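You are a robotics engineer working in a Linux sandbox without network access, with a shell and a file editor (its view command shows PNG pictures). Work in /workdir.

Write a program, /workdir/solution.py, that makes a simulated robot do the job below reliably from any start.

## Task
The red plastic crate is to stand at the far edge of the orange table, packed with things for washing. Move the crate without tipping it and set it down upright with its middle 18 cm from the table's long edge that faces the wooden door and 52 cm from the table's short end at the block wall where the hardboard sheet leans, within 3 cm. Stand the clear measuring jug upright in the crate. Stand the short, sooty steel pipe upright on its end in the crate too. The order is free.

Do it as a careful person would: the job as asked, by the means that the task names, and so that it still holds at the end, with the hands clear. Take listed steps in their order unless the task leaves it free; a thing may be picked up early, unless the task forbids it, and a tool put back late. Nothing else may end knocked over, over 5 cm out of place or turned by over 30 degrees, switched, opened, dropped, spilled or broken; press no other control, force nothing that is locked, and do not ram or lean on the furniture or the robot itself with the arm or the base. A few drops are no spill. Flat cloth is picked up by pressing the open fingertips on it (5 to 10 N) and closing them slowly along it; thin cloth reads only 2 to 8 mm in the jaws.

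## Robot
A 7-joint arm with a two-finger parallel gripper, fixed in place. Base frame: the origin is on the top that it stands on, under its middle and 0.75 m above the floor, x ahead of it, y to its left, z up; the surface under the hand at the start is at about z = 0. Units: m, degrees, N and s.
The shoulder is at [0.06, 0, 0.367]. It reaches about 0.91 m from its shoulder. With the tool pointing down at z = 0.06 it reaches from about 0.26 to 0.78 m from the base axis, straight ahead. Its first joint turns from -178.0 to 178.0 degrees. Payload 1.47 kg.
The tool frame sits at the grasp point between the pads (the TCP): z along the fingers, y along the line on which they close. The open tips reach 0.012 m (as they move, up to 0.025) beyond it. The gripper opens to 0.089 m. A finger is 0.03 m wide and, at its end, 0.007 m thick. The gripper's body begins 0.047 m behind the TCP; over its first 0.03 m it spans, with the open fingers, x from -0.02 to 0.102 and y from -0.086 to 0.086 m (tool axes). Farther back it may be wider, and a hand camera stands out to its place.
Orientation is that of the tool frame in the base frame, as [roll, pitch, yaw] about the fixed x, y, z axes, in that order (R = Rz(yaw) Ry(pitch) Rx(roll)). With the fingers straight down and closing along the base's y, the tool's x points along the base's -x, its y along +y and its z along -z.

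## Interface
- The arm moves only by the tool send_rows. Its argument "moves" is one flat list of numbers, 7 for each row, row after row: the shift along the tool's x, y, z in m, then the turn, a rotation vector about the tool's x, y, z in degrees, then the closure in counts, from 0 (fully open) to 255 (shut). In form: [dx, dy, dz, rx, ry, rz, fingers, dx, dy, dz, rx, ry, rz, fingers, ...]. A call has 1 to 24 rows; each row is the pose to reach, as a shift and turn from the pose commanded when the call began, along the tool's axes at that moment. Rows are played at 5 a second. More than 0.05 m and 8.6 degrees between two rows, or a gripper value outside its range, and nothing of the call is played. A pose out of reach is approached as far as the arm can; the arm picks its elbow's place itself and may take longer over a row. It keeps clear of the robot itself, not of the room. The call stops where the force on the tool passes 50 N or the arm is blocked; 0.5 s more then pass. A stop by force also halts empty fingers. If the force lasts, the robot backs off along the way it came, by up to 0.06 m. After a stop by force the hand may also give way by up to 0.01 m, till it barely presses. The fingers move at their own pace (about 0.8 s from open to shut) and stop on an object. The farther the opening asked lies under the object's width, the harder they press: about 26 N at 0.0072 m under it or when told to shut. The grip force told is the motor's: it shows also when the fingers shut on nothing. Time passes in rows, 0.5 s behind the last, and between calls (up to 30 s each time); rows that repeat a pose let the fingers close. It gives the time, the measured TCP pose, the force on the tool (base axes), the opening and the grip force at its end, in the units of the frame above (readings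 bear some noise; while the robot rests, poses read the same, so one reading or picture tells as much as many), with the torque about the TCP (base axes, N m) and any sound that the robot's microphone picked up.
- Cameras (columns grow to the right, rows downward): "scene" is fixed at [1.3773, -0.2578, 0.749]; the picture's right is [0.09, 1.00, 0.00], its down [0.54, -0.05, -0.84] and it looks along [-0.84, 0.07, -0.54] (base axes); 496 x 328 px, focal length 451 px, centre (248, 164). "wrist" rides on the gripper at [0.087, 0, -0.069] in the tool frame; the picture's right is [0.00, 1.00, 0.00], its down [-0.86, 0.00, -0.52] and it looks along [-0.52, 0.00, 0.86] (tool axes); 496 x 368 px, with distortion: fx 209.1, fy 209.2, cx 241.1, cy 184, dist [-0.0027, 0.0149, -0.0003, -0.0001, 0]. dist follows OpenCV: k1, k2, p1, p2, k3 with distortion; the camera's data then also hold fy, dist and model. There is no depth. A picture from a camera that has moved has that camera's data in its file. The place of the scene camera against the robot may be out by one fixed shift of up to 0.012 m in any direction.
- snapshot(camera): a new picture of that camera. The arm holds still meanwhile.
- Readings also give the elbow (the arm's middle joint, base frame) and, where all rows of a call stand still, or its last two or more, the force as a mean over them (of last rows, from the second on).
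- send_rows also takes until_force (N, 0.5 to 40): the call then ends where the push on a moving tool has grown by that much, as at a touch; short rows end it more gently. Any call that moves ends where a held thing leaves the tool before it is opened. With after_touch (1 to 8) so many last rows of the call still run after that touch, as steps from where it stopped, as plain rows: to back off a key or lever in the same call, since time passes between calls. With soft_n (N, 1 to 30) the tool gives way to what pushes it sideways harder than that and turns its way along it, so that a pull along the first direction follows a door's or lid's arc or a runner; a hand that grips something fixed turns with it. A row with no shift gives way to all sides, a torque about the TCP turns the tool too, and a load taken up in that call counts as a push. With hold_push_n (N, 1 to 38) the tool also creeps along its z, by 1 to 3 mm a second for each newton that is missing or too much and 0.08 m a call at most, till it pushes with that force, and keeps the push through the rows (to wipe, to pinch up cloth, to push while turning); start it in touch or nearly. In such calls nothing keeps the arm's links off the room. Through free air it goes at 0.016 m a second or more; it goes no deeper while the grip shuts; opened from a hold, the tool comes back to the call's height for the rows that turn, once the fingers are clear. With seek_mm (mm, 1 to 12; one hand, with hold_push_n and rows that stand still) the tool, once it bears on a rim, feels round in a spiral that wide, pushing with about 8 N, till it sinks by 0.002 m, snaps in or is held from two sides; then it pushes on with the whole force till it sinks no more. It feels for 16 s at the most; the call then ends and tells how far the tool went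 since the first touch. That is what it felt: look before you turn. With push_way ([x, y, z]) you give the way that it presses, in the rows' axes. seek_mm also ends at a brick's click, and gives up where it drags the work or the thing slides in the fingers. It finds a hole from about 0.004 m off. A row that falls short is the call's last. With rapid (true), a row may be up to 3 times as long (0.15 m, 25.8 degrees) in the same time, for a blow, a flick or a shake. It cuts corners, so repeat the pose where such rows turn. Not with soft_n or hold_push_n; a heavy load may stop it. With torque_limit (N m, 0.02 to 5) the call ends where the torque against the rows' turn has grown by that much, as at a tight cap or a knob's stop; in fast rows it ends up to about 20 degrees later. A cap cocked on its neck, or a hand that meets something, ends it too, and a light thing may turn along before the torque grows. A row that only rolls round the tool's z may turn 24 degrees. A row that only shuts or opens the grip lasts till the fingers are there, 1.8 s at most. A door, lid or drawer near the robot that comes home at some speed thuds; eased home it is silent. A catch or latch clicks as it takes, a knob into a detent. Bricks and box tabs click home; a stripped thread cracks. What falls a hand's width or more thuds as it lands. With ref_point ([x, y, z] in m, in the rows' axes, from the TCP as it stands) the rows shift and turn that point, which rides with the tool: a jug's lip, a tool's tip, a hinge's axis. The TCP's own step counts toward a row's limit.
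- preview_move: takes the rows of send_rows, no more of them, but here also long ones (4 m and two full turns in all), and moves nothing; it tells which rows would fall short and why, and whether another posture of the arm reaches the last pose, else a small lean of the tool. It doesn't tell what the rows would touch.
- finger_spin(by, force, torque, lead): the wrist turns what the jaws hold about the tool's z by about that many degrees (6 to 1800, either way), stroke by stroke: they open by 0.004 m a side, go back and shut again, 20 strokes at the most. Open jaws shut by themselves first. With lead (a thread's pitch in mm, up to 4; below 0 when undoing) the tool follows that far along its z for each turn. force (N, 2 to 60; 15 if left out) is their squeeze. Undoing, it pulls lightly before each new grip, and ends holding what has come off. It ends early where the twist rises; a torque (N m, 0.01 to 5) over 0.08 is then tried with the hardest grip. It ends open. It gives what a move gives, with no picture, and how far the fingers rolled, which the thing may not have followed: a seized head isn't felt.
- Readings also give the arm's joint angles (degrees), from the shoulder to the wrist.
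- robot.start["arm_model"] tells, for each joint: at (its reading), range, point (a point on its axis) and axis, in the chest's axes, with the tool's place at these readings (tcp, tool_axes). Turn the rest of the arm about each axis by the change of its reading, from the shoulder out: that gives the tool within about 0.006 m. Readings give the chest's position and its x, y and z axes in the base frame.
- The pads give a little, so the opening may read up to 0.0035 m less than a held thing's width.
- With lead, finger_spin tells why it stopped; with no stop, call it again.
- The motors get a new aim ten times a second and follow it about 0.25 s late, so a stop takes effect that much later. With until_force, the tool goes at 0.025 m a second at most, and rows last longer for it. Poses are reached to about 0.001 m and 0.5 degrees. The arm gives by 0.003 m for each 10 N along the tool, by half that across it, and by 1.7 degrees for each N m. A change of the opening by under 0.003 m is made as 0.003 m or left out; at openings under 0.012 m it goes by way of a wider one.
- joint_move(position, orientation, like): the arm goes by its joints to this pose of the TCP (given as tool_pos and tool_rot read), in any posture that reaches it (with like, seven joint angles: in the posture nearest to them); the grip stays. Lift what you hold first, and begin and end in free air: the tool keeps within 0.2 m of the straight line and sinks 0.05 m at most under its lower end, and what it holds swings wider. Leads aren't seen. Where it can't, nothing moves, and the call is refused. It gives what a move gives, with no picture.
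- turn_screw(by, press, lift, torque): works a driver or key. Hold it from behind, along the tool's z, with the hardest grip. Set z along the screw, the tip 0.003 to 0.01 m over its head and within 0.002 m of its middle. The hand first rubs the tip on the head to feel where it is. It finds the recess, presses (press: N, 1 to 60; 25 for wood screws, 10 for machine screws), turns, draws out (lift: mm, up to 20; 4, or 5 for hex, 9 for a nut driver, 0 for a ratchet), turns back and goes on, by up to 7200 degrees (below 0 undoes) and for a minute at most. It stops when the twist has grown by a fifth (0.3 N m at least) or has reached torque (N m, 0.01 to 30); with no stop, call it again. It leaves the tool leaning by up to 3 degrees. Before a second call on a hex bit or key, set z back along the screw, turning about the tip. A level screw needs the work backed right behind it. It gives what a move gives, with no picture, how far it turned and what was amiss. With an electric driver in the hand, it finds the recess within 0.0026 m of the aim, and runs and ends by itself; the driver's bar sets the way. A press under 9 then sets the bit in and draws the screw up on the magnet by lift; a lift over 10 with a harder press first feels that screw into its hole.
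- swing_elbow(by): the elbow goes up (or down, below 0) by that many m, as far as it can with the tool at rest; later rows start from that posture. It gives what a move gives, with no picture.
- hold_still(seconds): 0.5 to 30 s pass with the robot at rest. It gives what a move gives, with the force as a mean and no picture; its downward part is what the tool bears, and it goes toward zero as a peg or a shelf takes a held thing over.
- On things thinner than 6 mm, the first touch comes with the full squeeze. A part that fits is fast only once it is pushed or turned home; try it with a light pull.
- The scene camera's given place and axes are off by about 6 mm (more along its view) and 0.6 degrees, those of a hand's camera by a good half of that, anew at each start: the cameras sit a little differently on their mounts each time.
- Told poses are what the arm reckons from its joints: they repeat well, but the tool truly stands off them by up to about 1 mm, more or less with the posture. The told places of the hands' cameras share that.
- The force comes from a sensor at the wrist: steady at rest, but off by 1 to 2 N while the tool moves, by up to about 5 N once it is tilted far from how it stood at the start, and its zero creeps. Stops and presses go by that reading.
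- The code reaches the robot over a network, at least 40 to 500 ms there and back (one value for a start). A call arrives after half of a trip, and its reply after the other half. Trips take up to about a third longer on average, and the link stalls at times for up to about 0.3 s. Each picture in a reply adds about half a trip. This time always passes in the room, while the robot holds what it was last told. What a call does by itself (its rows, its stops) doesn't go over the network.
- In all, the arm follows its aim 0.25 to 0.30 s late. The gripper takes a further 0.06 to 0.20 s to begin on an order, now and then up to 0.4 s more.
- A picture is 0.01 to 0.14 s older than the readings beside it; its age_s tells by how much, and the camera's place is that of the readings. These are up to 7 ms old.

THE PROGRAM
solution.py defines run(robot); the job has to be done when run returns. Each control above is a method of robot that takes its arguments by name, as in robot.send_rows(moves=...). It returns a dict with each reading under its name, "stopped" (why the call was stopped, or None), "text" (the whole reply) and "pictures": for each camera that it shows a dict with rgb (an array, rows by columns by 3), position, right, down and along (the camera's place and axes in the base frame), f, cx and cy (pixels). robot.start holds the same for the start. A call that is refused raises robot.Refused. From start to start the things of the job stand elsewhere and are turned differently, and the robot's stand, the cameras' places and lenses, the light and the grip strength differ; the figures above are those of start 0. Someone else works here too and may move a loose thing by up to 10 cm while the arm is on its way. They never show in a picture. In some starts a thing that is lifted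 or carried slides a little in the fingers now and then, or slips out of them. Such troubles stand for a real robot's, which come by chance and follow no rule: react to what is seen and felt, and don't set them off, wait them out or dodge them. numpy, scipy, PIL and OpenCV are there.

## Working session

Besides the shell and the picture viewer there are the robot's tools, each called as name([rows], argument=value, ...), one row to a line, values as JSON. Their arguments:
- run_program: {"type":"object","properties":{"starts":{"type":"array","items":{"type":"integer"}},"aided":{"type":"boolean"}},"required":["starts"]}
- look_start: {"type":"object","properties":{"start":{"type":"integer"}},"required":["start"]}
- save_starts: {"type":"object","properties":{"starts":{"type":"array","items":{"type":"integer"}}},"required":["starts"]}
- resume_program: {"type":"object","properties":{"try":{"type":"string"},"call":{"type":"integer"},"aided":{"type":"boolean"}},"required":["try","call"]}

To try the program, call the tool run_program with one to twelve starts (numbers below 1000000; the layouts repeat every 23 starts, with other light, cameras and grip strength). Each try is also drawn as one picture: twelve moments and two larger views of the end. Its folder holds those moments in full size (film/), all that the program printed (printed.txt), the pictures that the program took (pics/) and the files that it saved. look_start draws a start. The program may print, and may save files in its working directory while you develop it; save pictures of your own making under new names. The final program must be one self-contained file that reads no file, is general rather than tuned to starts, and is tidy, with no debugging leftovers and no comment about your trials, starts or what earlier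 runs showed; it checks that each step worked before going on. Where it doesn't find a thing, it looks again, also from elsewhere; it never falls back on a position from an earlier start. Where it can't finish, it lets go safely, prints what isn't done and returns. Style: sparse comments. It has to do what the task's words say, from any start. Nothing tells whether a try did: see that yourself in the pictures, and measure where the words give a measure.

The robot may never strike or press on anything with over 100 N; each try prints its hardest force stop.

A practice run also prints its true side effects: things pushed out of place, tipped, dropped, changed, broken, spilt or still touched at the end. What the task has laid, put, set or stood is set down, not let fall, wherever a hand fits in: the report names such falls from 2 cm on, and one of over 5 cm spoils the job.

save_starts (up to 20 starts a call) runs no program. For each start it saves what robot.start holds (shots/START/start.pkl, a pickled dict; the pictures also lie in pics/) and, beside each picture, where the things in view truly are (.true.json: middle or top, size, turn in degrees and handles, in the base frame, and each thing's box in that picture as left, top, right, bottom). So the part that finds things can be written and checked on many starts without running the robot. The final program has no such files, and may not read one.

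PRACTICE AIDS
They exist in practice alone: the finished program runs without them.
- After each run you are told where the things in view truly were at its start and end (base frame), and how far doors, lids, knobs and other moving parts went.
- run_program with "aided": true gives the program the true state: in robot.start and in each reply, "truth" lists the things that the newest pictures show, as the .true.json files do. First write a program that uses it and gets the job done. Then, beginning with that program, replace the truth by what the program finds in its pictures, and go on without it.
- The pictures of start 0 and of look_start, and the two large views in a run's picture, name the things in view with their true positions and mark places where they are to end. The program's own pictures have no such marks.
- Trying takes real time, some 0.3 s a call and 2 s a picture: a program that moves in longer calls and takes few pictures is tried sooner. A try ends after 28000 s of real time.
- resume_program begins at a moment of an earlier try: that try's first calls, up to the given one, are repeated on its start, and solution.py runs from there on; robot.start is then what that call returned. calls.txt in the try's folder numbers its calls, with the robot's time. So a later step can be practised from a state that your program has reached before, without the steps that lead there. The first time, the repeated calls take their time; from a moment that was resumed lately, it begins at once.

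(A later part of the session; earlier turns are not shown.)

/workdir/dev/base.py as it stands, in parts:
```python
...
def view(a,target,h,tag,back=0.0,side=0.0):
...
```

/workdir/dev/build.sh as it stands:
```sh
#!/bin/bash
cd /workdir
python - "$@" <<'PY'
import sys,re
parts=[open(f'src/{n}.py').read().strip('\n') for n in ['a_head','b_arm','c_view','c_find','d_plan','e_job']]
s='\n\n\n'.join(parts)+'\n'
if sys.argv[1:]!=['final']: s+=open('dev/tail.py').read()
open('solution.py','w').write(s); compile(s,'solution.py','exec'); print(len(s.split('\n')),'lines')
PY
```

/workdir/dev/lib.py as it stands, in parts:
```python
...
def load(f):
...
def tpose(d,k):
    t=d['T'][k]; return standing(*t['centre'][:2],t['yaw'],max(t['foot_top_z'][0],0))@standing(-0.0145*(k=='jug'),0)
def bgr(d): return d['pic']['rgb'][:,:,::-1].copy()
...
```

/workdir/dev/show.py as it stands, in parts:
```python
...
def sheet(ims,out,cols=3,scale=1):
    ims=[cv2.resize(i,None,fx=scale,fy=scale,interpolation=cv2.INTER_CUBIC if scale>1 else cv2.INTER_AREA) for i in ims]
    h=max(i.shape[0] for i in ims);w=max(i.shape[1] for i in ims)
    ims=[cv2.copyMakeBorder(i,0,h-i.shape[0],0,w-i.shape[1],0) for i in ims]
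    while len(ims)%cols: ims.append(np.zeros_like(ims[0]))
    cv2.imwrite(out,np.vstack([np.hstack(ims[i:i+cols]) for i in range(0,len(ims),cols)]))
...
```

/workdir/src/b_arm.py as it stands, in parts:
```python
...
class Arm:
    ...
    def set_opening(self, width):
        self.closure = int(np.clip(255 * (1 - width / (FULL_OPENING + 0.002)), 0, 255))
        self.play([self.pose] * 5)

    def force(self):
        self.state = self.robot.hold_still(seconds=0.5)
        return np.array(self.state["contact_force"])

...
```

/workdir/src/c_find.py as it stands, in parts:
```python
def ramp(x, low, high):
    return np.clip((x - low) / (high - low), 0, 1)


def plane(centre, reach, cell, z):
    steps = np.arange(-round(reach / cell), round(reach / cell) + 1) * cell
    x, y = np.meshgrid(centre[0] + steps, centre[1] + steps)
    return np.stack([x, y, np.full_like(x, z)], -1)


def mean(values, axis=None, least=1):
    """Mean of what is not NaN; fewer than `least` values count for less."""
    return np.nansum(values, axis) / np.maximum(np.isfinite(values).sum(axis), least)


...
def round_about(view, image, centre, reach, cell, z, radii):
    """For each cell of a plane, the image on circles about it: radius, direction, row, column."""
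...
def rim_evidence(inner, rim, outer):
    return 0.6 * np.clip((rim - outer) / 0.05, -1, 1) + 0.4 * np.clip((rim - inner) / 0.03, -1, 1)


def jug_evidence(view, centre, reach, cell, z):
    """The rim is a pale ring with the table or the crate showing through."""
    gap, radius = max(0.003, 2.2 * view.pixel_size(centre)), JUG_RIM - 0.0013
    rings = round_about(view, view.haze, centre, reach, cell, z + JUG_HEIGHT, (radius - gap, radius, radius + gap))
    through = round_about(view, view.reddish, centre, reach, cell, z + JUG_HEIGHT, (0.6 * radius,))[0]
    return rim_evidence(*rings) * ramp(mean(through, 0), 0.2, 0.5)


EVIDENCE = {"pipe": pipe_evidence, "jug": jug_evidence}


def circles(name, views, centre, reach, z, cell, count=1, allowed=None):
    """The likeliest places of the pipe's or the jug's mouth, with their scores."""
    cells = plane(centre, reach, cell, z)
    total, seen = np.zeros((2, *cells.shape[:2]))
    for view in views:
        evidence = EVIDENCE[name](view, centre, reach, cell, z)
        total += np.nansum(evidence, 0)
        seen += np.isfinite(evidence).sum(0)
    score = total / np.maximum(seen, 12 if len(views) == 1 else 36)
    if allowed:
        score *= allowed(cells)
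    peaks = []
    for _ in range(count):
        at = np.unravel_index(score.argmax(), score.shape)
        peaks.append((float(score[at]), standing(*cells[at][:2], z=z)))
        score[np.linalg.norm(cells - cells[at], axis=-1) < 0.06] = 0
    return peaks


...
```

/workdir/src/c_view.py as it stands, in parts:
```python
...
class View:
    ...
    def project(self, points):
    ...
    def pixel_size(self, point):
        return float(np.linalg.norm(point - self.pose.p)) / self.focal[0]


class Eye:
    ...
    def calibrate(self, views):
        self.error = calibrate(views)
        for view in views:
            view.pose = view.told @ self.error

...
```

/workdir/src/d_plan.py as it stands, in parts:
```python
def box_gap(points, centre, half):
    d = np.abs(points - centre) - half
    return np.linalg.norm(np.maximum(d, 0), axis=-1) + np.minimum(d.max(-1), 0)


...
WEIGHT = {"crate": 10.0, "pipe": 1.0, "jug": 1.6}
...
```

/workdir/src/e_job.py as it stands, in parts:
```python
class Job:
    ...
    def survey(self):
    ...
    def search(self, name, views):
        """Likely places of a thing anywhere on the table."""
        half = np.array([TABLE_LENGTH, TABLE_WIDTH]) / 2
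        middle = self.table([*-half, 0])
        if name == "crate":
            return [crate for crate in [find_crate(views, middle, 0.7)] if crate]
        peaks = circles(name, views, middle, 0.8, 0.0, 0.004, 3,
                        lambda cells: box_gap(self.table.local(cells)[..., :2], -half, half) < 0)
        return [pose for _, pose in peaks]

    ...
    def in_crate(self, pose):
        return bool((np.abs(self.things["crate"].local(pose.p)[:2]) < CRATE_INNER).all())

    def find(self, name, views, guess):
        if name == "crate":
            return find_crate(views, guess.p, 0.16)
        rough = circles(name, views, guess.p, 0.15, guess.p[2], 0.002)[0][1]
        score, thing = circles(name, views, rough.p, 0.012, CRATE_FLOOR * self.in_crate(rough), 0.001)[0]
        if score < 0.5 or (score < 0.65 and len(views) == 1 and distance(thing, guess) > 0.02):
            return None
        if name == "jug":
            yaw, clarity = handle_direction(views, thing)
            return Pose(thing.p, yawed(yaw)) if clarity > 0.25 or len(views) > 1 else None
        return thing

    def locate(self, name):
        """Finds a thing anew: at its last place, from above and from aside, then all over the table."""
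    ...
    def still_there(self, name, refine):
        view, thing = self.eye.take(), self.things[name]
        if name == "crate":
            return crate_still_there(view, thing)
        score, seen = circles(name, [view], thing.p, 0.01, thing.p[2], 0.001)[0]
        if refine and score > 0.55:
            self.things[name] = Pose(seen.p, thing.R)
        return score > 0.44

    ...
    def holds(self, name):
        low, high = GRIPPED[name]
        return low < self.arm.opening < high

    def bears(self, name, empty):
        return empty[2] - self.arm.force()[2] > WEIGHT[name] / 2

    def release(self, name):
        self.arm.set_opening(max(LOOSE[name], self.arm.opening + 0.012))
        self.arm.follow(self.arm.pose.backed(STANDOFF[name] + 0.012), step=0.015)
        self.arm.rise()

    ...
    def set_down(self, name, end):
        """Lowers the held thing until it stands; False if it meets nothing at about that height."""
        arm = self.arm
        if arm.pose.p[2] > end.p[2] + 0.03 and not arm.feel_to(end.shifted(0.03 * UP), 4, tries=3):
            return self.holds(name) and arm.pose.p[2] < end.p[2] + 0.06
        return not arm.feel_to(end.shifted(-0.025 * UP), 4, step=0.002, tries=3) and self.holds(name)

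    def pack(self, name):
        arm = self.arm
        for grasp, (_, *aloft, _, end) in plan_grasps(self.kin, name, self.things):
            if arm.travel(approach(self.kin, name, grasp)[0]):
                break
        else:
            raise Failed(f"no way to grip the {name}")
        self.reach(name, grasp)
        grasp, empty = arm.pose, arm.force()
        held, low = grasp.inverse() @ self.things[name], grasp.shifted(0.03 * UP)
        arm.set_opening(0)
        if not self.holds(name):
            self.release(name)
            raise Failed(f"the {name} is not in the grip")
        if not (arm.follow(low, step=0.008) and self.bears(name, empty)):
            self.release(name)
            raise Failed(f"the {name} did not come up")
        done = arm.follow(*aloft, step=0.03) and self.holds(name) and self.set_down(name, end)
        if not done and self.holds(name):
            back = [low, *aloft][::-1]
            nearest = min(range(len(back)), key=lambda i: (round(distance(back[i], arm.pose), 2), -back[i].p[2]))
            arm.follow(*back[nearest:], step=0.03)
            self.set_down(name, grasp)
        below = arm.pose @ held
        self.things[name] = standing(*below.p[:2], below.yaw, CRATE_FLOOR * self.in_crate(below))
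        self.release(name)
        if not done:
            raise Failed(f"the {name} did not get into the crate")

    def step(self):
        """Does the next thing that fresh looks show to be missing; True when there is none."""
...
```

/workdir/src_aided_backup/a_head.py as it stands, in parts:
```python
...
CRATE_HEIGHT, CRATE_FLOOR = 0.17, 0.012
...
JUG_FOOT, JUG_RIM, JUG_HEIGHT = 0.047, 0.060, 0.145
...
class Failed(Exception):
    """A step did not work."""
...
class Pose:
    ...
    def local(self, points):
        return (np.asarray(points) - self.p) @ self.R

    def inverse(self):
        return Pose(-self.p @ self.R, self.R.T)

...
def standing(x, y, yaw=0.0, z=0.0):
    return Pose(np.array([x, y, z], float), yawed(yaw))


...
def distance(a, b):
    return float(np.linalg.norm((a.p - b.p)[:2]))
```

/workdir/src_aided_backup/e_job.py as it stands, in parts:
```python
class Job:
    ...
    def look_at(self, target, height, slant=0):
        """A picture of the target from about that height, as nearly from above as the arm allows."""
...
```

View /workdir/dev/v.png

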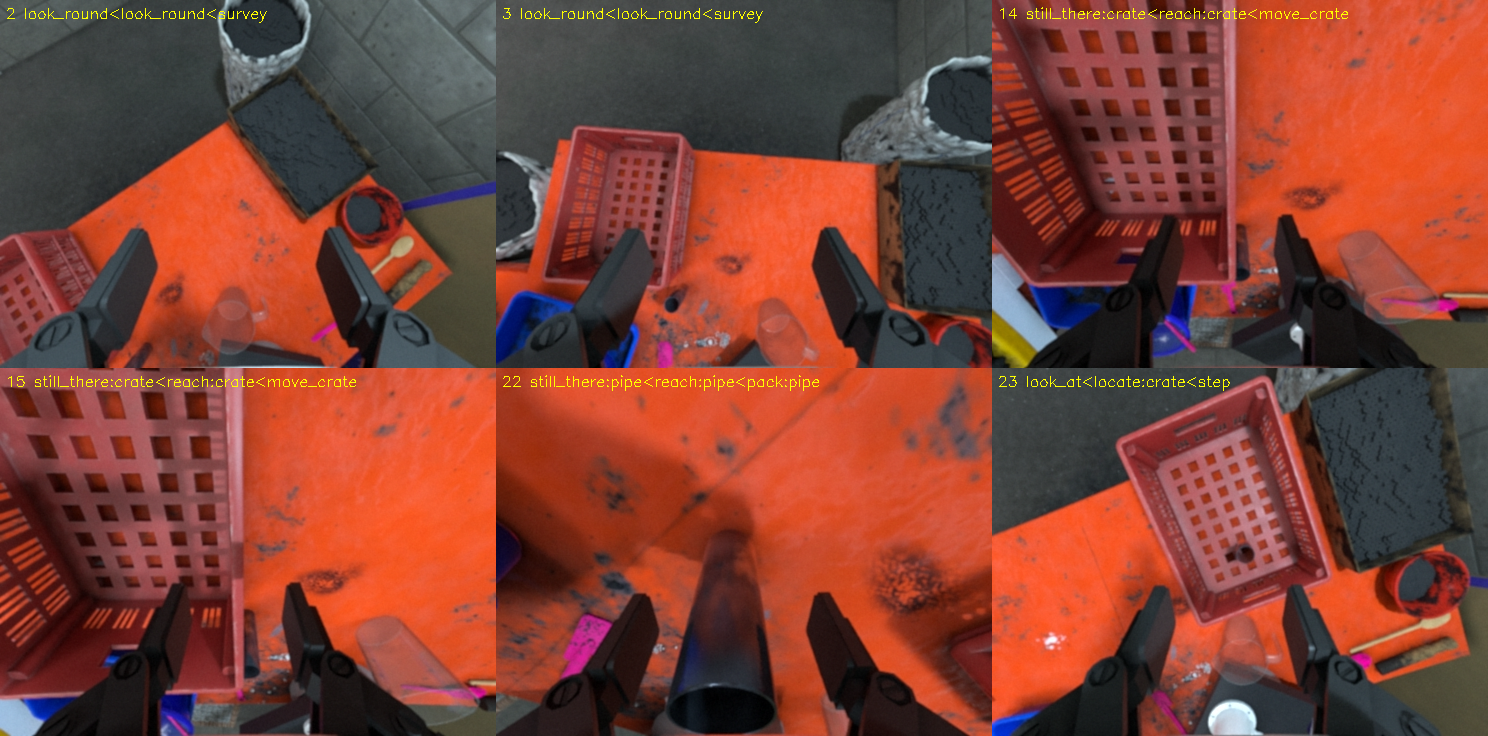

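```bash
cd /workdir; cat > dev/t.py <<'EOF'
exec(open('dev/lib.py').read())
L,T=load('runs/014_start77/log.pkl'); e=calibrate([d['v'] for d in L[1:11]]); ims=[]
for i in (25,32,33,len(L)-1):
    d=L[i]; v=d['v']; v.pose=v.told@e; tp=tpose(d,'jug')
    print(i,[(round(s,2),round(1000*distance(p,tp))) for s,p in circles('jug',[v],tp.p,0.15,tp.p[2],0.002,3)],circles('jug',[v],tp.p,0.012,tp.p[2],0.001)[0][0])
    u=v.project(tp([0,0,0.145]))[0].astype(int)
    crop=lambda im:cv2.copyMakeBorder(im,90,90,90,90,0)[u[1]:u[1]+180,u[0]:u[0]+180]
    ims+=[crop(bgr(d)),crop(cv2.cvtColor((255*ramp(v.haze,0.1,0.8)).astype(np.uint8),cv2.COLOR_GRAY2BGR))]
sheet(ims[::2]+ims[1::2],'dev/v.png',4,2)
EOF
python dev/t.py
```

```text
25 [(0.82, 0), (0.43, 147), (0.37, 96)] 0.842982550462087
32 [(0.44, 110), (0.4, 123), (0.36, 3)] 0.4193925814082225
33 [(0.54, 3), (0.47, 142), (0.41, 129)] 0.5604665658126274
60 [(0.64, 3), (0.46, 93), (0.41, 145)] 0.59760571954151
```

View /workdir/dev/v.png

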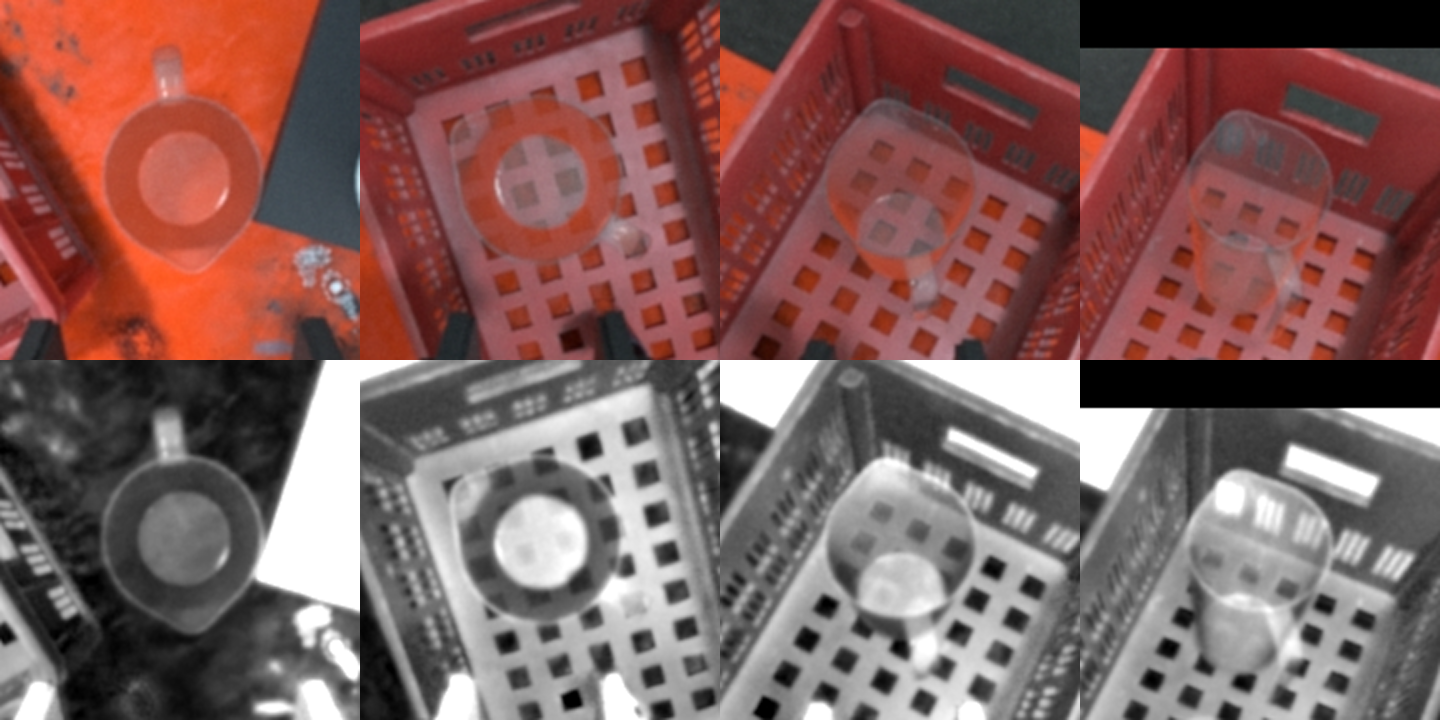

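```bash
cd /workdir; cat >> dev/lib.py <<'EOF'
def kind(d):
    t=d['tag']
    if '<' not in t:
        w=t.split(); return (w[0],w[1]) if len(w)>1 else (t,None)
    if t.startswith('look_at<locate:'): return 'top',t.split('<')[1].split(':')[1]
    if t.startswith('still_there'): 
        n=t.split('<')[0].split(':')[1]; z=d['p'][2]
        return ('high' if z>0.27 else 'near' if z>{'pipe':0.11,'jug':0.15,'crate':0.15}[n] else 'around'),n
    return ('survey' if 'look_round' in t else 'end'),None
def calibrated(f):
    L,T=load(f); c=f.replace('log.pkl','err.pkl')
    if os.path.exists(c): e=Pose(*pickle.load(open(c,'rb')))
    else: e=calibrate([d['v'] for d in L[1:12]]); pickle.dump((e.p,e.R),open(c,'wb'))
    for d in L[1:]: d['v'].pose=d['v'].told@e
    return L,T
EOF
cat > dev/jug_bench.py <<'EOF'
exec(open('dev/lib.py').read())
import collections
def feats(v,c,reach,cell,z):
    gap=max(0.003,2.2*v.pixel_size(c)); r=JUG_RIM-0.0013
    i,m,o=round_about(v,v.haze,c,reach,cell,z+JUG_HEIGHT,(r-gap,r,r+gap))
    g=max(0.004,1.8*v.pixel_size(c))
    fi,fo=round_about(v,v.haze,c,reach,cell,z+0.003,(JUG_FOOT-0.001-g,JUG_FOOT-0.001+g))
    th=ramp(mean(round_about(v,v.reddish,c,reach,cell,z+JUG_HEIGHT,(0.6*r,))[0],0),0.2,0.5)
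    F=[np.clip((m-o)/0.05,-1,1),np.clip((m-i)/0.03,-1,1),np.clip((fi-fo)/0.05,-1,1)]
    return np.array([mean(f,0,12)*th for f in F])
W=np.array([[.6,.4,0],[.4,.3,.3],[.33,.33,.33],[.3,.3,.4],[.25,.35,.4]])
S=collections.defaultdict(list)
for f in sorted(glob.glob('runs/01[0-4]*/log.pkl')):
    L,T=calibrated(f)
    for d in L[1:]:
        k,n=kind(d)
        if n!='jug' or k not in('top','high','near','around') or 'jug' not in d['vis']: continue
        tp=tpose(d,n); v=d['v']
        if np.linalg.norm(v.project(tp.p+[0,0,.14])[0]-v.centre)>190: continue
        F=feats(v,tp.p,0.15,0.002,tp.p[2]); r=np.linalg.norm((plane(tp.p,0.15,0.002,0)-tp.p)[...,:2],axis=-1)
        sc=np.tensordot(W,F,1); loc=cv2.dilate(sc.transpose(1,2,0).copy(),np.ones((9,9))).transpose(2,0,1)
        S[k+' in'*int(tp.p[2]>0.005)].append([sc[:,r<0.008].max(1),sc[:,r>0.03].max(1),np.percentile(loc[:,(r>0.04)&(r<0.1)],90,axis=1)])
for k,a in S.items():
    a=np.array(a); print(k,len(a))
    for j,w in enumerate(W): print('  ',w,'true',np.percentile(a[:,0,j],[0,5,50]).round(2),'false',np.percentile(a[:,1,j],[50,95,100]).round(2),'margin',np.percentile(a[:,0,j]-a[:,1,j],[0,5]).round(2),'loc90',np.percentile(a[:,2,j],[50,100]).round(2))
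EOF
timeout 550 python dev/jug_bench.py
```

```text
top 77
   [0.6 0.4 0. ] true [0.8  0.81 0.9 ] false [0.4  0.48 0.59] margin [0.31 0.39] loc90 [0.23 0.29]
   [0.4 0.3 0.3] true [0.74 0.84 0.91] false [0.33 0.4  0.43] margin [0.38 0.49] loc90 [0.2  0.24]
   [0.33 0.33 0.33] true [0.71 0.84 0.91] false [0.33 0.39 0.42] margin [0.35 0.49] loc90 [0.19 0.24]
   [0.3 0.3 0.4] true [0.71 0.85 0.92] false [0.34 0.41 0.44] margin [0.34 0.47] loc90 [0.2  0.24]
   [0.25 0.35 0.4 ] true [0.7  0.85 0.93] false [0.35 0.41 0.45] margin [0.31 0.46] loc90 [0.2  0.26]
high 41
   [0.6 0.4 0. ] true [0.69 0.74 0.81] false [0.42 0.52 0.54] margin [0.23 0.26] loc90 [0.25 0.31]
   [0.4 0.3 0.3] true [0.64 0.66 0.75] false [0.35 0.44 0.48] margin [0.2  0.28] loc90 [0.21 0.28]
   [0.33 0.33 0.33] true [0.61 0.64 0.73] false [0.35 0.43 0.48] margin [0.18 0.26] loc90 [0.21 0.29]
   [0.3 0.3 0.4] true [0.59 0.62 0.73] false [0.37 0.47 0.49] margin [0.16 0.21] loc90 [0.21 0.3 ]
   [0.25 0.35 0.4 ] true [0.59 0.62 0.71] false [0.37 0.48 0.49] margin [0.15 0.21] loc90 [0.22 0.31]
near 68
   [0.6 0.4 0. ] true [0.54 0.6  0.77] false [0.47 0.55 0.61] margin [0.07 0.12] loc90 [0.31 0.38]
   [0.4 0.3 0.3] true [0.43 0.56 0.72] false [0.39 0.45 0.48] margin [0.   0.16] loc90 [0.25 0.3 ]
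   [0.33 0.33 0.33] true [0.41 0.54 0.68] false [0.39 0.44 0.5 ] margin [-0.01  0.12] loc90 [0.24 0.29]
   [0.3 0.3 0.4] true [0.43 0.51 0.68] false [0.41 0.46 0.52] margin [0.01 0.09] loc90 [0.24 0.3 ]
   [0.25 0.35 0.4 ] true [0.41 0.5  0.67] false [0.41 0.46 0.55] margin [-0.01  0.06] loc90 [0.25 0.31]
around 35
   [0.6 0.4 0. ] true [0.35 0.47 0.66] false [0.49 0.56 0.57] margin [-0.08 -0.04] loc90 [0.36 0.43]
   [0.4 0.3 0.3] true [0.39 0.43 0.65] false [0.39 0.46 0.5 ] margin [0.01 0.03] loc90 [0.27 0.31]
   [0.33 0.33 0.33] true [0.38 0.39 0.66] false [0.38 0.47 0.5 ] margin [-0.01  0.01] loc90 [0.26 0.31]
   [0.3 0.3 0.4] true [0.37 0.39 0.66] false [0.39 0.47 0.51] margin [-0.04 -0.01] loc90 [0.26 0.32]
   [0.25 0.35 0.4 ] true [0.36 0.36 0.66] false [0.4  0.48 0.52] margin [-0.05 -0.05] loc90 [0.26 0.33]
top in 44
   [0.6 0.4 0. ] true [0.33 0.44 0.63] false [0.45 0.53 0.61] margin [-0.1  -0.05] loc90 [0.31 0.38]
   [0.4 0.3 0.3] true [0.48 0.52 0.71] false [0.42 0.47 0.51] margin [-0.03  0.08] loc90 [0.26 0.31]
   [0.33 0.33 0.33] true [0.46 0.5  0.74] false [0.42 0.48 0.5 ] margin [-0.04  0.07] loc90 [0.25 0.3 ]
   [0.3 0.3 0.4] true [0.46 0.5  0.77] false [0.43 0.49 0.51] margin [-0.05  0.06] loc90 [0.26 0.3 ]
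   [0.25 0.35 0.4 ] true [0.45 0.49 0.79] false [0.44 0.49 0.51] margin [-0.05  0.05] loc90 [0.26 0.31]
```

```bash
cd /workdir; python - <<'EOF'
s=open('src/c_find.py').read()
a=s.index('def jug_evidence'); b=s.index('EVIDENCE = ')
s=s[:a]+'''def jug_evidence(view, centre, reach, cell, z):
    """The rim is a pale ring and the foot a pale disc, with the table or the crate showing through."""
    def rings(image, height, *radii):
        return round_about(view, image, centre, reach, cell, z + height, radii)

    gap, radius = max(0.003, 2.2 * view.pixel_size(centre)), JUG_RIM - 0.0013
    rim = rim_evidence(*rings(view.haze, JUG_HEIGHT, radius - gap, radius, radius + gap))
    inner, outer = rings(view.haze, 0.003, JUG_FOOT - 0.001 - gap, JUG_FOOT - 0.001 + gap)
    foot = mean(np.clip((inner - outer) / 0.05, -1, 1), 0, 12)
    return (0.7 * rim + 0.3 * foot) * ramp(mean(rings(view.reddish, JUG_HEIGHT, 0.6 * radius)[0], 0), 0.2, 0.5)


'''+s[b:]
s=s.replace("count=1, allowed=None):","count=1, bias=None):").replace('''    if allowed:
        score *= allowed(cells)''','''    if bias:
        score += bias(cells)''')
open('src/c_find.py','w').write(s)
s=open('src/e_job.py').read()
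s=s.replace("lambda cells: box_gap(self.table.local(cells)[..., :2], -half, half) < 0)","lambda cells: -1.0 * (box_gap(self.table.local(cells)[..., :2], -half, half) > 0))")
a=s.index('        rough = circles(name, views, guess.p'); b=s.index('        if name == "jug":\n            yaw')
s=s[:a]+'''        score, rough = circles(name, views, guess.p, 0.15, guess.p[2], 0.002,
                               bias=lambda cells: 0.15 * (np.linalg.norm(cells - guess.p, axis=-1) < 0.015))[0]
        if score < CONVINCING[name]:
            return None
        thing = circles(name, views, rough.p, 0.012, CRATE_FLOOR * self.in_crate(rough), 0.001)[0][1]
'''+s[b:]
s=s.replace("return score > 0.44","return score > 0.38")
s=s.replace('''        return empty[2] - self.arm.force()[2] > WEIGHT[name] / 2''','''        return empty[2] - self.arm.force()[2] > 0.45 * WEIGHT[name]''')
s=s.replace('''            self.release(name)
            raise Failed(f"the {name} did not come up")''','''            if self.holds(name):
                self.set_down(name, grasp)
            self.release(name)
            raise Failed(f"the {name} did not come up")''')
open('src/e_job.py','w').write(s)
s=open('src/c_find.py').read()
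s=s.replace('EVIDENCE = {"pipe": pipe_evidence, "jug": jug_evidence}\n','EVIDENCE = {"pipe": pipe_evidence, "jug": jug_evidence}\nCONVINCING = {"pipe": 0.7, "jug": 0.58}\n')
open('src/c_find.py','w').write(s)
s=open('src/b_arm.py').read()
s=s.replace("hold_still(seconds=0.5)","hold_still(seconds=1.5)")
open('src/b_arm.py','w').write(s)
EOF
sed -i "s/if sys.argv\[1:\]!=\['final'\]: s+=open('dev\/tail.py').read()/if sys.argv[1:]!=['final']: s+=''.join(open(f'dev\/{n}.py').read() for n in sys.argv[1:]+['tail'])/" dev/build.sh
cat > dev/drop.py <<'EOF'

import sys as _s
_play=Arm.play; _dropped=set(); _rng=None; DROP=dict(share=(0.15,1.0),names=('pipe','jug'))
def _sabotage(self,poses,**o):
    global _rng
    fr=_s._getframe(2); name=fr.f_locals.get('name')
    if _rng is None: _rng=np.random.default_rng(int(1e4*abs(sum(self.robot.start['pictures']['wrist']['position'])))+int(self.robot.start['pictures']['wrist']['rgb'].sum())%1000)
    if fr.f_code.co_name=='pack' and self.closure==255 and len(poses)>8 and name not in _dropped and name in DROP['names']:
        _dropped.add(name); poses=poses[:24]; k=int(len(poses)*_rng.uniform(*DROP['share'])); origin=self.pose; rows=[]
        for i,pose in enumerate(poses[:k+3]):
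            st=origin.inverse()@pose; rows+=[*st.p,*Rotation.from_matrix(st.R).as_rotvec(degrees=True),255 if i<k-1 else (95 if name=='pipe' else 195)]
        self.state=self.robot.send_rows(moves=[float(x) for x in rows]); self.set_opening(0)
        return False
    return _play(self,poses,**o)
Arm.play=_sabotage
EOF
cat > dev/collect.py <<'EOF'

def run(robot):
    job=Job(robot); job.survey()
    for _ in range(4):
        try:
            if distance(job.locate('crate'),job.goal)<0.012: break
            job.step()
        except Failed as r: print(r)
    for name,full in (('pipe','steel pipe mould'),('jug','measuring jug')):
        for _ in range(3):
            try: job.locate(name); job.pack(name)
            except Failed as r:
                if name in _dropped: break
        def truth():
            for d in robot.log[::-1]:
                for t in d['truth'] or []:
                    if t['name']==full: return t
        job.eye.look_at(job.things[name].p,0.58); t=truth()
        c=job.things['crate'].local(t['centre']).round(2)
        print(name,'tilt',t['tilt'],'in crate frame',c,'off',round(distance(job.things[name],standing(*t['centre'][:2])),2))
        if t['tilt']>20:
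            for h,sl,tw in ((0.46,0,0),(0.46,20,45),(0.46,20,-45),(0.36,0,90),(0.36,-15,0)):
                job.eye.look_at(np.array(t['centre']),h,sl,tw)
            job.things[name]=standing(*t['centre'][:2],0,-0.02)
        else: job.things[name]=standing(*t['centre'][:2],t['yaw'])
EOF
dev/build.sh drop collect
```

```text
1067 lines
```

run_program(starts=[93,95,96,98,99,104,106,107], aided=true)

```text
start 93: the program ran to its end; ended at 211 s after 110 calls; force stops 0; side effects: mould was dropped, not set down; measuring jug was dropped, not set down; measuring jug was let fall 17 cm into its place; picture: runs/015_start93/film.png
truly, at the start (base frame, m): plastic crate middle [0.491, -0.106, 0.085], turned 90.0 degrees; bare back strip top [0.43, 0.0, 0.0], turned 0.0 degrees; measuring jug middle [0.759, -0.35, 0.073], turned 16.0 degrees; crate top [0.491, -0.106, 0.012], turned 90.0 degrees; steel pipe mould middle [0.604, -0.392, 0.058], turned 94.0 degrees
truly, at the end (base frame, m): plastic crate middle [0.759, -0.046, 0.085], turned 90.0 degrees; bare back strip top [0.43, 0.0, 0.0], turned 0.0 degrees; measuring jug middle [0.682, -0.312, 0.073], turned 3.0 degrees; crate top [0.759, -0.046, 0.012], turned 90.0 degrees; steel pipe mould middle [0.755, -0.033, 0.07], turned 118.0 degrees
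pipe tilt 0 in crate frame [0.01 0.   0.07] off 0.03
jug tilt 0 in crate frame [-0.27  0.07  0.07] off 0.1

start 95: the program ran to its end; ended at 211 s after 96 calls; force stops 0; side effects: mould was dropped, not set down; measuring jug was dropped, not set down; measuring jug was let fall 15 cm into its place; picture: runs/015_start95/film.png
truly, at the start (base frame, m): plastic crate middle [0.32, -0.379, 0.085], turned 45.0 degrees; bare back strip top [0.304, -0.304, 0.0], turned -45.0 degrees; measuring jug middle [0.209, -0.752, 0.073], turned -53.0 degrees; crate top [0.32, -0.379, 0.012], turned 45.0 degrees; steel pipe mould middle [-0.005, -0.276, 0.058], turned -120.0 degrees; charcoal lump middle [-0.078, -0.526, 0.004], turned -45.0 degrees; starch lump middle [0.002, -0.661, 0.004], turned 105.0 degrees; pink spatula middle [-0.162, -0.651, 0.003], turned 53.0 degrees; charcoal lump middle [-0.128, -0.705, 0.003], turned -45.0 degrees; starch lump middle [-0.065, -0.733, 0.003], turned 55.0 degrees; pink rice paddle middle [-0.29, -0.538, 0.066], turned 125.0 degrees; purple mixing bowl middle [-0.314, -0.504, 0.055], turned -45.0 degrees; starch lump middle [-0.139, -0.756, 0.002], turned 5.0 degrees
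truly, at the end (base frame, m): plastic crate middle [0.505, -0.572, 0.085], turned 45.0 degrees; bare back strip top [0.304, -0.304, 0.0], turned -45.0 degrees; measuring jug middle [0.141, -0.747, 0.073], turned -48.0 degrees; crate top [0.505, -0.572, 0.012], turned 45.0 degrees; steel pipe mould middle [0.23, -0.491, 0.058], turned -92.0 degrees
pipe tilt 0 in crate frame [-0.14  0.25  0.06] off 0.08
jug tilt 0 in crate frame [-0.38  0.13  0.07] off 0.12

start 96: the program ran to its end; ended at 230 s after 108 calls; force stops 0; side effects: measuring jug tipped; mould was dropped, not set down; picture: runs/015_start96/film.png
truly, at the start (base frame, m): plastic crate middle [0.533, -0.064, 0.085], turned 90.0 degrees; bare back strip top [0.43, 0.0, 0.0], turned 0.0 degrees; measuring jug middle [0.686, -0.479, 0.073], turned 80.0 degrees; crate top [0.533, -0.064, 0.012], turned 90.0 degrees; steel pipe mould middle [0.422, -0.536, 0.058], turned -88.0 degrees; starch lump middle [0.469, -0.466, 0.004], turned 150.0 degrees; starch lump middle [0.472, -0.565, 0.003], turned 100.0 degrees; pink spatula middle [0.346, -0.575, 0.003], turned 98.0 degrees
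truly, at the end (base frame, m): plastic crate middle [0.759, -0.045, 0.085], turned 90.0 degrees; bare back strip top [0.43, 0.0, 0.0], turned 0.0 degrees; measuring jug middle [0.496, -0.542, 0.048], turned 138.0 degrees; crate top [0.759, -0.045, 0.012], turned 90.0 degrees; steel pipe mould middle [0.63, -0.331, 0.058], turned -57.0 degrees; starch lump middle [0.466, -0.46, 0.004], turned 151.0 degrees; charcoal lump middle [0.408, -0.589, 0.003], turned 0.0 degrees; starch lump middle [0.436, -0.633, 0.002], turned 50.0 degrees; starch lump middle [0.386, -0.621, 0.003], turned 0.0 degrees; pink spatula middle [0.346, -0.575, 0.003], turned 98.0 degrees; pink rice paddle middle [0.175, -0.585, 0.066], turned 170.0 degrees; purple mixing bowl middle [0.135, -0.578, 0.055], turned 0.0 degrees
pipe tilt 0 in crate frame [-0.29  0.13  0.06] off 0.08
jug tilt 86 in crate frame [-0.5   0.26  0.05] off 0.23

start 98: the program ran to its end; ended at 321 s after 170 calls; force stops 0; side effects: measuring jug tipped; mould was dropped, not set down; measuring jug was dropped, not set down; measuring jug was let fall 11 cm into its place; picture: runs/015_start98/film.png
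truly, at the start (base frame, m): plastic crate middle [0.585, -0.032, 0.085], turned 90.0 degrees; bare back strip top [0.43, 0.0, 0.0], turned 0.0 degrees; measuring jug middle [0.692, -0.432, 0.073], turned 79.0 degrees; crate top [0.585, -0.032, 0.012], turned 90.0 degrees; steel pipe mould middle [0.531, -0.467, 0.058], turned 33.0 degrees; charcoal lump middle [0.317, -0.427, 0.004], turned 0.0 degrees; starch lump middle [0.469, -0.466, 0.004], turned 150.0 degrees; pink spatula middle [0.346, -0.575, 0.003], turned 98.0 degrees
truly, at the end (base frame, m): plastic crate middle [0.76, -0.048, 0.085], turned 90.0 degrees; bare back strip top [0.43, 0.0, 0.0], turned 0.0 degrees; measuring jug middle [0.747, -0.097, 0.06], turned 176.0 degrees; crate top [0.76, -0.048, 0.012], turned 90.0 degrees; steel pipe mould middle [0.525, -0.459, 0.058], turned 33.0 degrees
the crate slipped
the crate slipped
pipe tilt 0 in crate frame [-0.42  0.23  0.06] off 0.03
jug tilt 86 in crate frame [-0.05  0.01  0.06] off 0.04

start 99: the program ran to its end; ended at 326 s after 164 calls; force stops 0; side effects: measuring jug tipped; mould was dropped, not set down; measuring jug was dropped, not set down; measuring jug was let fall 17 cm into its place; picture: runs/015_start99/film.png
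truly, at the start (base frame, m): plastic crate middle [0.586, 0.212, 0.085], turned 0.0 degrees; bare back strip top [0.6, 0.17, 0.0], turned -90.0 degrees; measuring jug middle [0.273, -0.239, 0.073], turned 79.0 degrees; crate top [0.586, 0.212, 0.012], turned 0.0 degrees; steel pipe mould middle [0.188, 0.14, 0.058], turned 88.0 degrees
truly, at the end (base frame, m): plastic crate middle [0.555, -0.154, 0.085], turned 0.0 degrees; bare back strip top [0.6, 0.17, 0.0], turned -90.0 degrees; measuring jug middle [0.1, -0.214, 0.057], turned 90.0 degrees; crate top [0.555, -0.154, 0.012], turned 0.0 degrees; steel pipe mould middle [0.298, 0.243, 0.021], turned 32.0 degrees; pink serving spoon middle [0.0, -0.29, 0.007], turned -90.0 degrees; wooden spoon middle [0.045, -0.49, 0.008], turned -87.0 degrees; red basin middle [0.205, -0.555, 0.041], turned -90.0 degrees; wooden rammer middle [-0.033, -0.513, 0.017], turned -176.0 degrees
the crate is not where it was
pipe tilt 90 in crate frame [-0.25  0.4   0.02] off 0.18
jug tilt 86 in crate frame [-0.45 -0.06  0.06] off 0.23

start 104: the program ran to its end; ended at 198 s after 108 calls; force stops 0; side effects: measuring jug tipped; mould was dropped, not set down; measuring jug was dropped, not set down; measuring jug was let fall 20 cm into its place; picture: runs/015_start104/film.png
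truly, at the start (base frame, m): plastic crate middle [0.454, -0.118, 0.085], turned 90.0 degrees; bare back strip top [0.33, 0.0, 0.0], turned 0.0 degrees; measuring jug middle [0.708, -0.463, 0.073], turned 161.0 degrees; steel pipe mould middle [0.314, -0.438, 0.058], turned 119.0 degrees; charcoal lump middle [0.217, -0.427, 0.004], turned 0.0 degrees; pink spatula middle [0.246, -0.575, 0.003], turned 98.0 degrees; charcoal lump middle [0.308, -0.589, 0.003], turned 0.0 degrees; starch lump middle [0.372, -0.565, 0.003], turned 100.0 degrees; pink rice paddle middle [0.075, -0.585, 0.066], turned 170.0 degrees; purple mixing bowl middle [0.035, -0.578, 0.055], turned 0.0 degrees; starch lump middle [0.286, -0.621, 0.003], turned 0.0 degrees; starch lump middle [0.336, -0.633, 0.002], turned 50.0 degrees; deep blue tray middle [-0.04, -0.518, 0.03], turned -12.0 degrees
truly, at the end (base frame, m): plastic crate middle [0.661, -0.046, 0.085], turned 90.0 degrees; bare back strip top [0.33, 0.0, 0.0], turned 0.0 degrees; measuring jug middle [0.663, -0.436, 0.057], turned 169.0 degrees; crate top [0.661, -0.046, 0.012], turned 90.0 degrees; steel pipe mould middle [0.62, -0.081, 0.07], turned 171.0 degrees; pink serving spoon middle [0.79, -0.6, 0.007], turned 0.0 degrees; starch lump middle [0.369, -0.466, 0.004], turned 150.0 degrees; starch lump middle [0.372, -0.565, 0.003], turned 100.0 degrees
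pipe tilt 0 in crate frame [-0.04  0.04  0.07] off 0.01
jug tilt 86 in crate frame [-0.39 -0.    0.06] off 0.14

start 106: the program ran to its end; ended at 260 s after 129 calls; force stops 0; side effects: measuring jug tipped; mould was dropped, not set down; measuring jug was dropped, not set down; measuring jug was let fall 15 cm into its place; picture: runs/015_start106/film.png
truly, at the start (base frame, m): plastic crate middle [0.604, -0.048, 0.085], turned 90.0 degrees; bare back strip top [0.43, 0.0, 0.0], turned 0.0 degrees; measuring jug middle [0.672, -0.39, 0.073], turned -11.0 degrees; crate top [0.604, -0.048, 0.012], turned 90.0 degrees; steel pipe mould middle [0.334, -0.336, 0.058], turned -26.0 degrees
truly, at the end (base frame, m): plastic crate middle [0.763, -0.043, 0.085], turned 90.0 degrees; bare back strip top [0.43, 0.0, 0.0], turned 0.0 degrees; measuring jug middle [0.627, -0.484, 0.048], turned -35.0 degrees; crate top [0.763, -0.043, 0.012], turned 90.0 degrees; steel pipe mould middle [0.421, -0.39, 0.021], turned -34.0 degrees; starch lump middle [0.469, -0.466, 0.004], turned 150.0 degrees; starch lump middle [0.472, -0.565, 0.003], turned 100.0 degrees; charcoal lump middle [0.408, -0.589, 0.003], turned 0.0 degrees; starch lump middle [0.436, -0.633, 0.002], turned 50.0 degrees; starch lump middle [0.386, -0.621, 0.003], turned 0.0 degrees; pink spatula middle [0.346, -0.575, 0.003], turned 98.0 degrees; charcoal lump middle [0.317, -0.427, 0.004], turned 0.0 degrees; pink serving spoon middle [0.89, -0.6, 0.007], turned 0.0 degrees
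pipe tilt 90 in crate frame [-0.35  0.34  0.02] off 0.17
jug tilt 86 in crate frame [-0.44  0.13  0.05] off 0.18

start 107: the program ran to its end; ended at 235 s after 128 calls; force stops 0; side effects: mould was dropped, not set down; measuring jug was dropped, not set down; measuring jug was let fall 19 cm into its place; picture: runs/015_start107/film.png
truly, at the start (base frame, m): plastic crate middle [0.572, -0.044, 0.085], turned 90.0 degrees; bare back strip top [0.43, 0.0, 0.0], turned 0.0 degrees; measuring jug middle [0.725, -0.413, 0.073], turned -140.0 degrees; crate top [0.572, -0.044, 0.012], turned 90.0 degrees; steel pipe mould middle [0.494, -0.41, 0.058], turned -176.0 degrees; charcoal lump middle [0.317, -0.427, 0.004], turned 0.0 degrees; starch lump middle [0.469, -0.466, 0.004], turned 150.0 degrees
truly, at the end (base frame, m): plastic crate middle [0.761, -0.045, 0.085], turned 90.0 degrees; bare back strip top [0.43, 0.0, 0.0], turned 0.0 degrees; measuring jug middle [0.745, -0.03, 0.085], turned -111.0 degrees; crate top [0.761, -0.045, 0.012], turned 90.0 degrees; steel pipe mould middle [0.497, -0.408, 0.058], turned 177.0 degrees
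pipe tilt 0 in crate frame [-0.37  0.26  0.06] off 0.05
jug tilt 0 in crate frame [0.01 0.02 0.08] off 0.07
```

```bash
cd /workdir; cat > dev/t.py <<'EOF'
exec(open('dev/lib.py').read())
ims=[];shown=0
for f in sorted(glob.glob('runs/015*/log.pkl')):
    L,T=calibrated(f)
    for n in ('jug','pipe'):
        D=[d for d in L[1:] if d['T'][n] and d['T'][n].get('tilt',0)>20 and d['tag'].startswith('look_at<') and 'locate' not in d['tag'] and 'survey' not in d['tag']]
        if not D: continue
        if shown<2: print(D[1]['T'][n]); shown+=1
        for d in (D[1],D[2],D[4]):
            u=d['v'].project(np.array(d['T'][n]['centre']))[0].astype(int)
            ims.append(cv2.copyMakeBorder(bgr(d),75,75,75,75,0)[u[1]:u[1]+150,u[0]:u[0]+150])
sheet(ims,'dev/v.png',6,1.7)
EOF
python dev/t.py
```

```text
{'name': 'measuring jug', 'centre': [0.663, -0.436, 0.057], 'size': [0.173, 0.12, 0.145], 'yaw': 169.0, 'tilt': 86, 'foot_top_z': [-0.023, 0.137], 'handles': [[0.585, -0.427, 0.073]]}
{'name': 'measuring jug', 'centre': [0.627, -0.484, 0.048], 'size': [0.173, 0.12, 0.145], 'yaw': -35.0, 'tilt': 86, 'foot_top_z': [-0.049, 0.146], 'handles': [[0.682, -0.531, 0.013]]}
```

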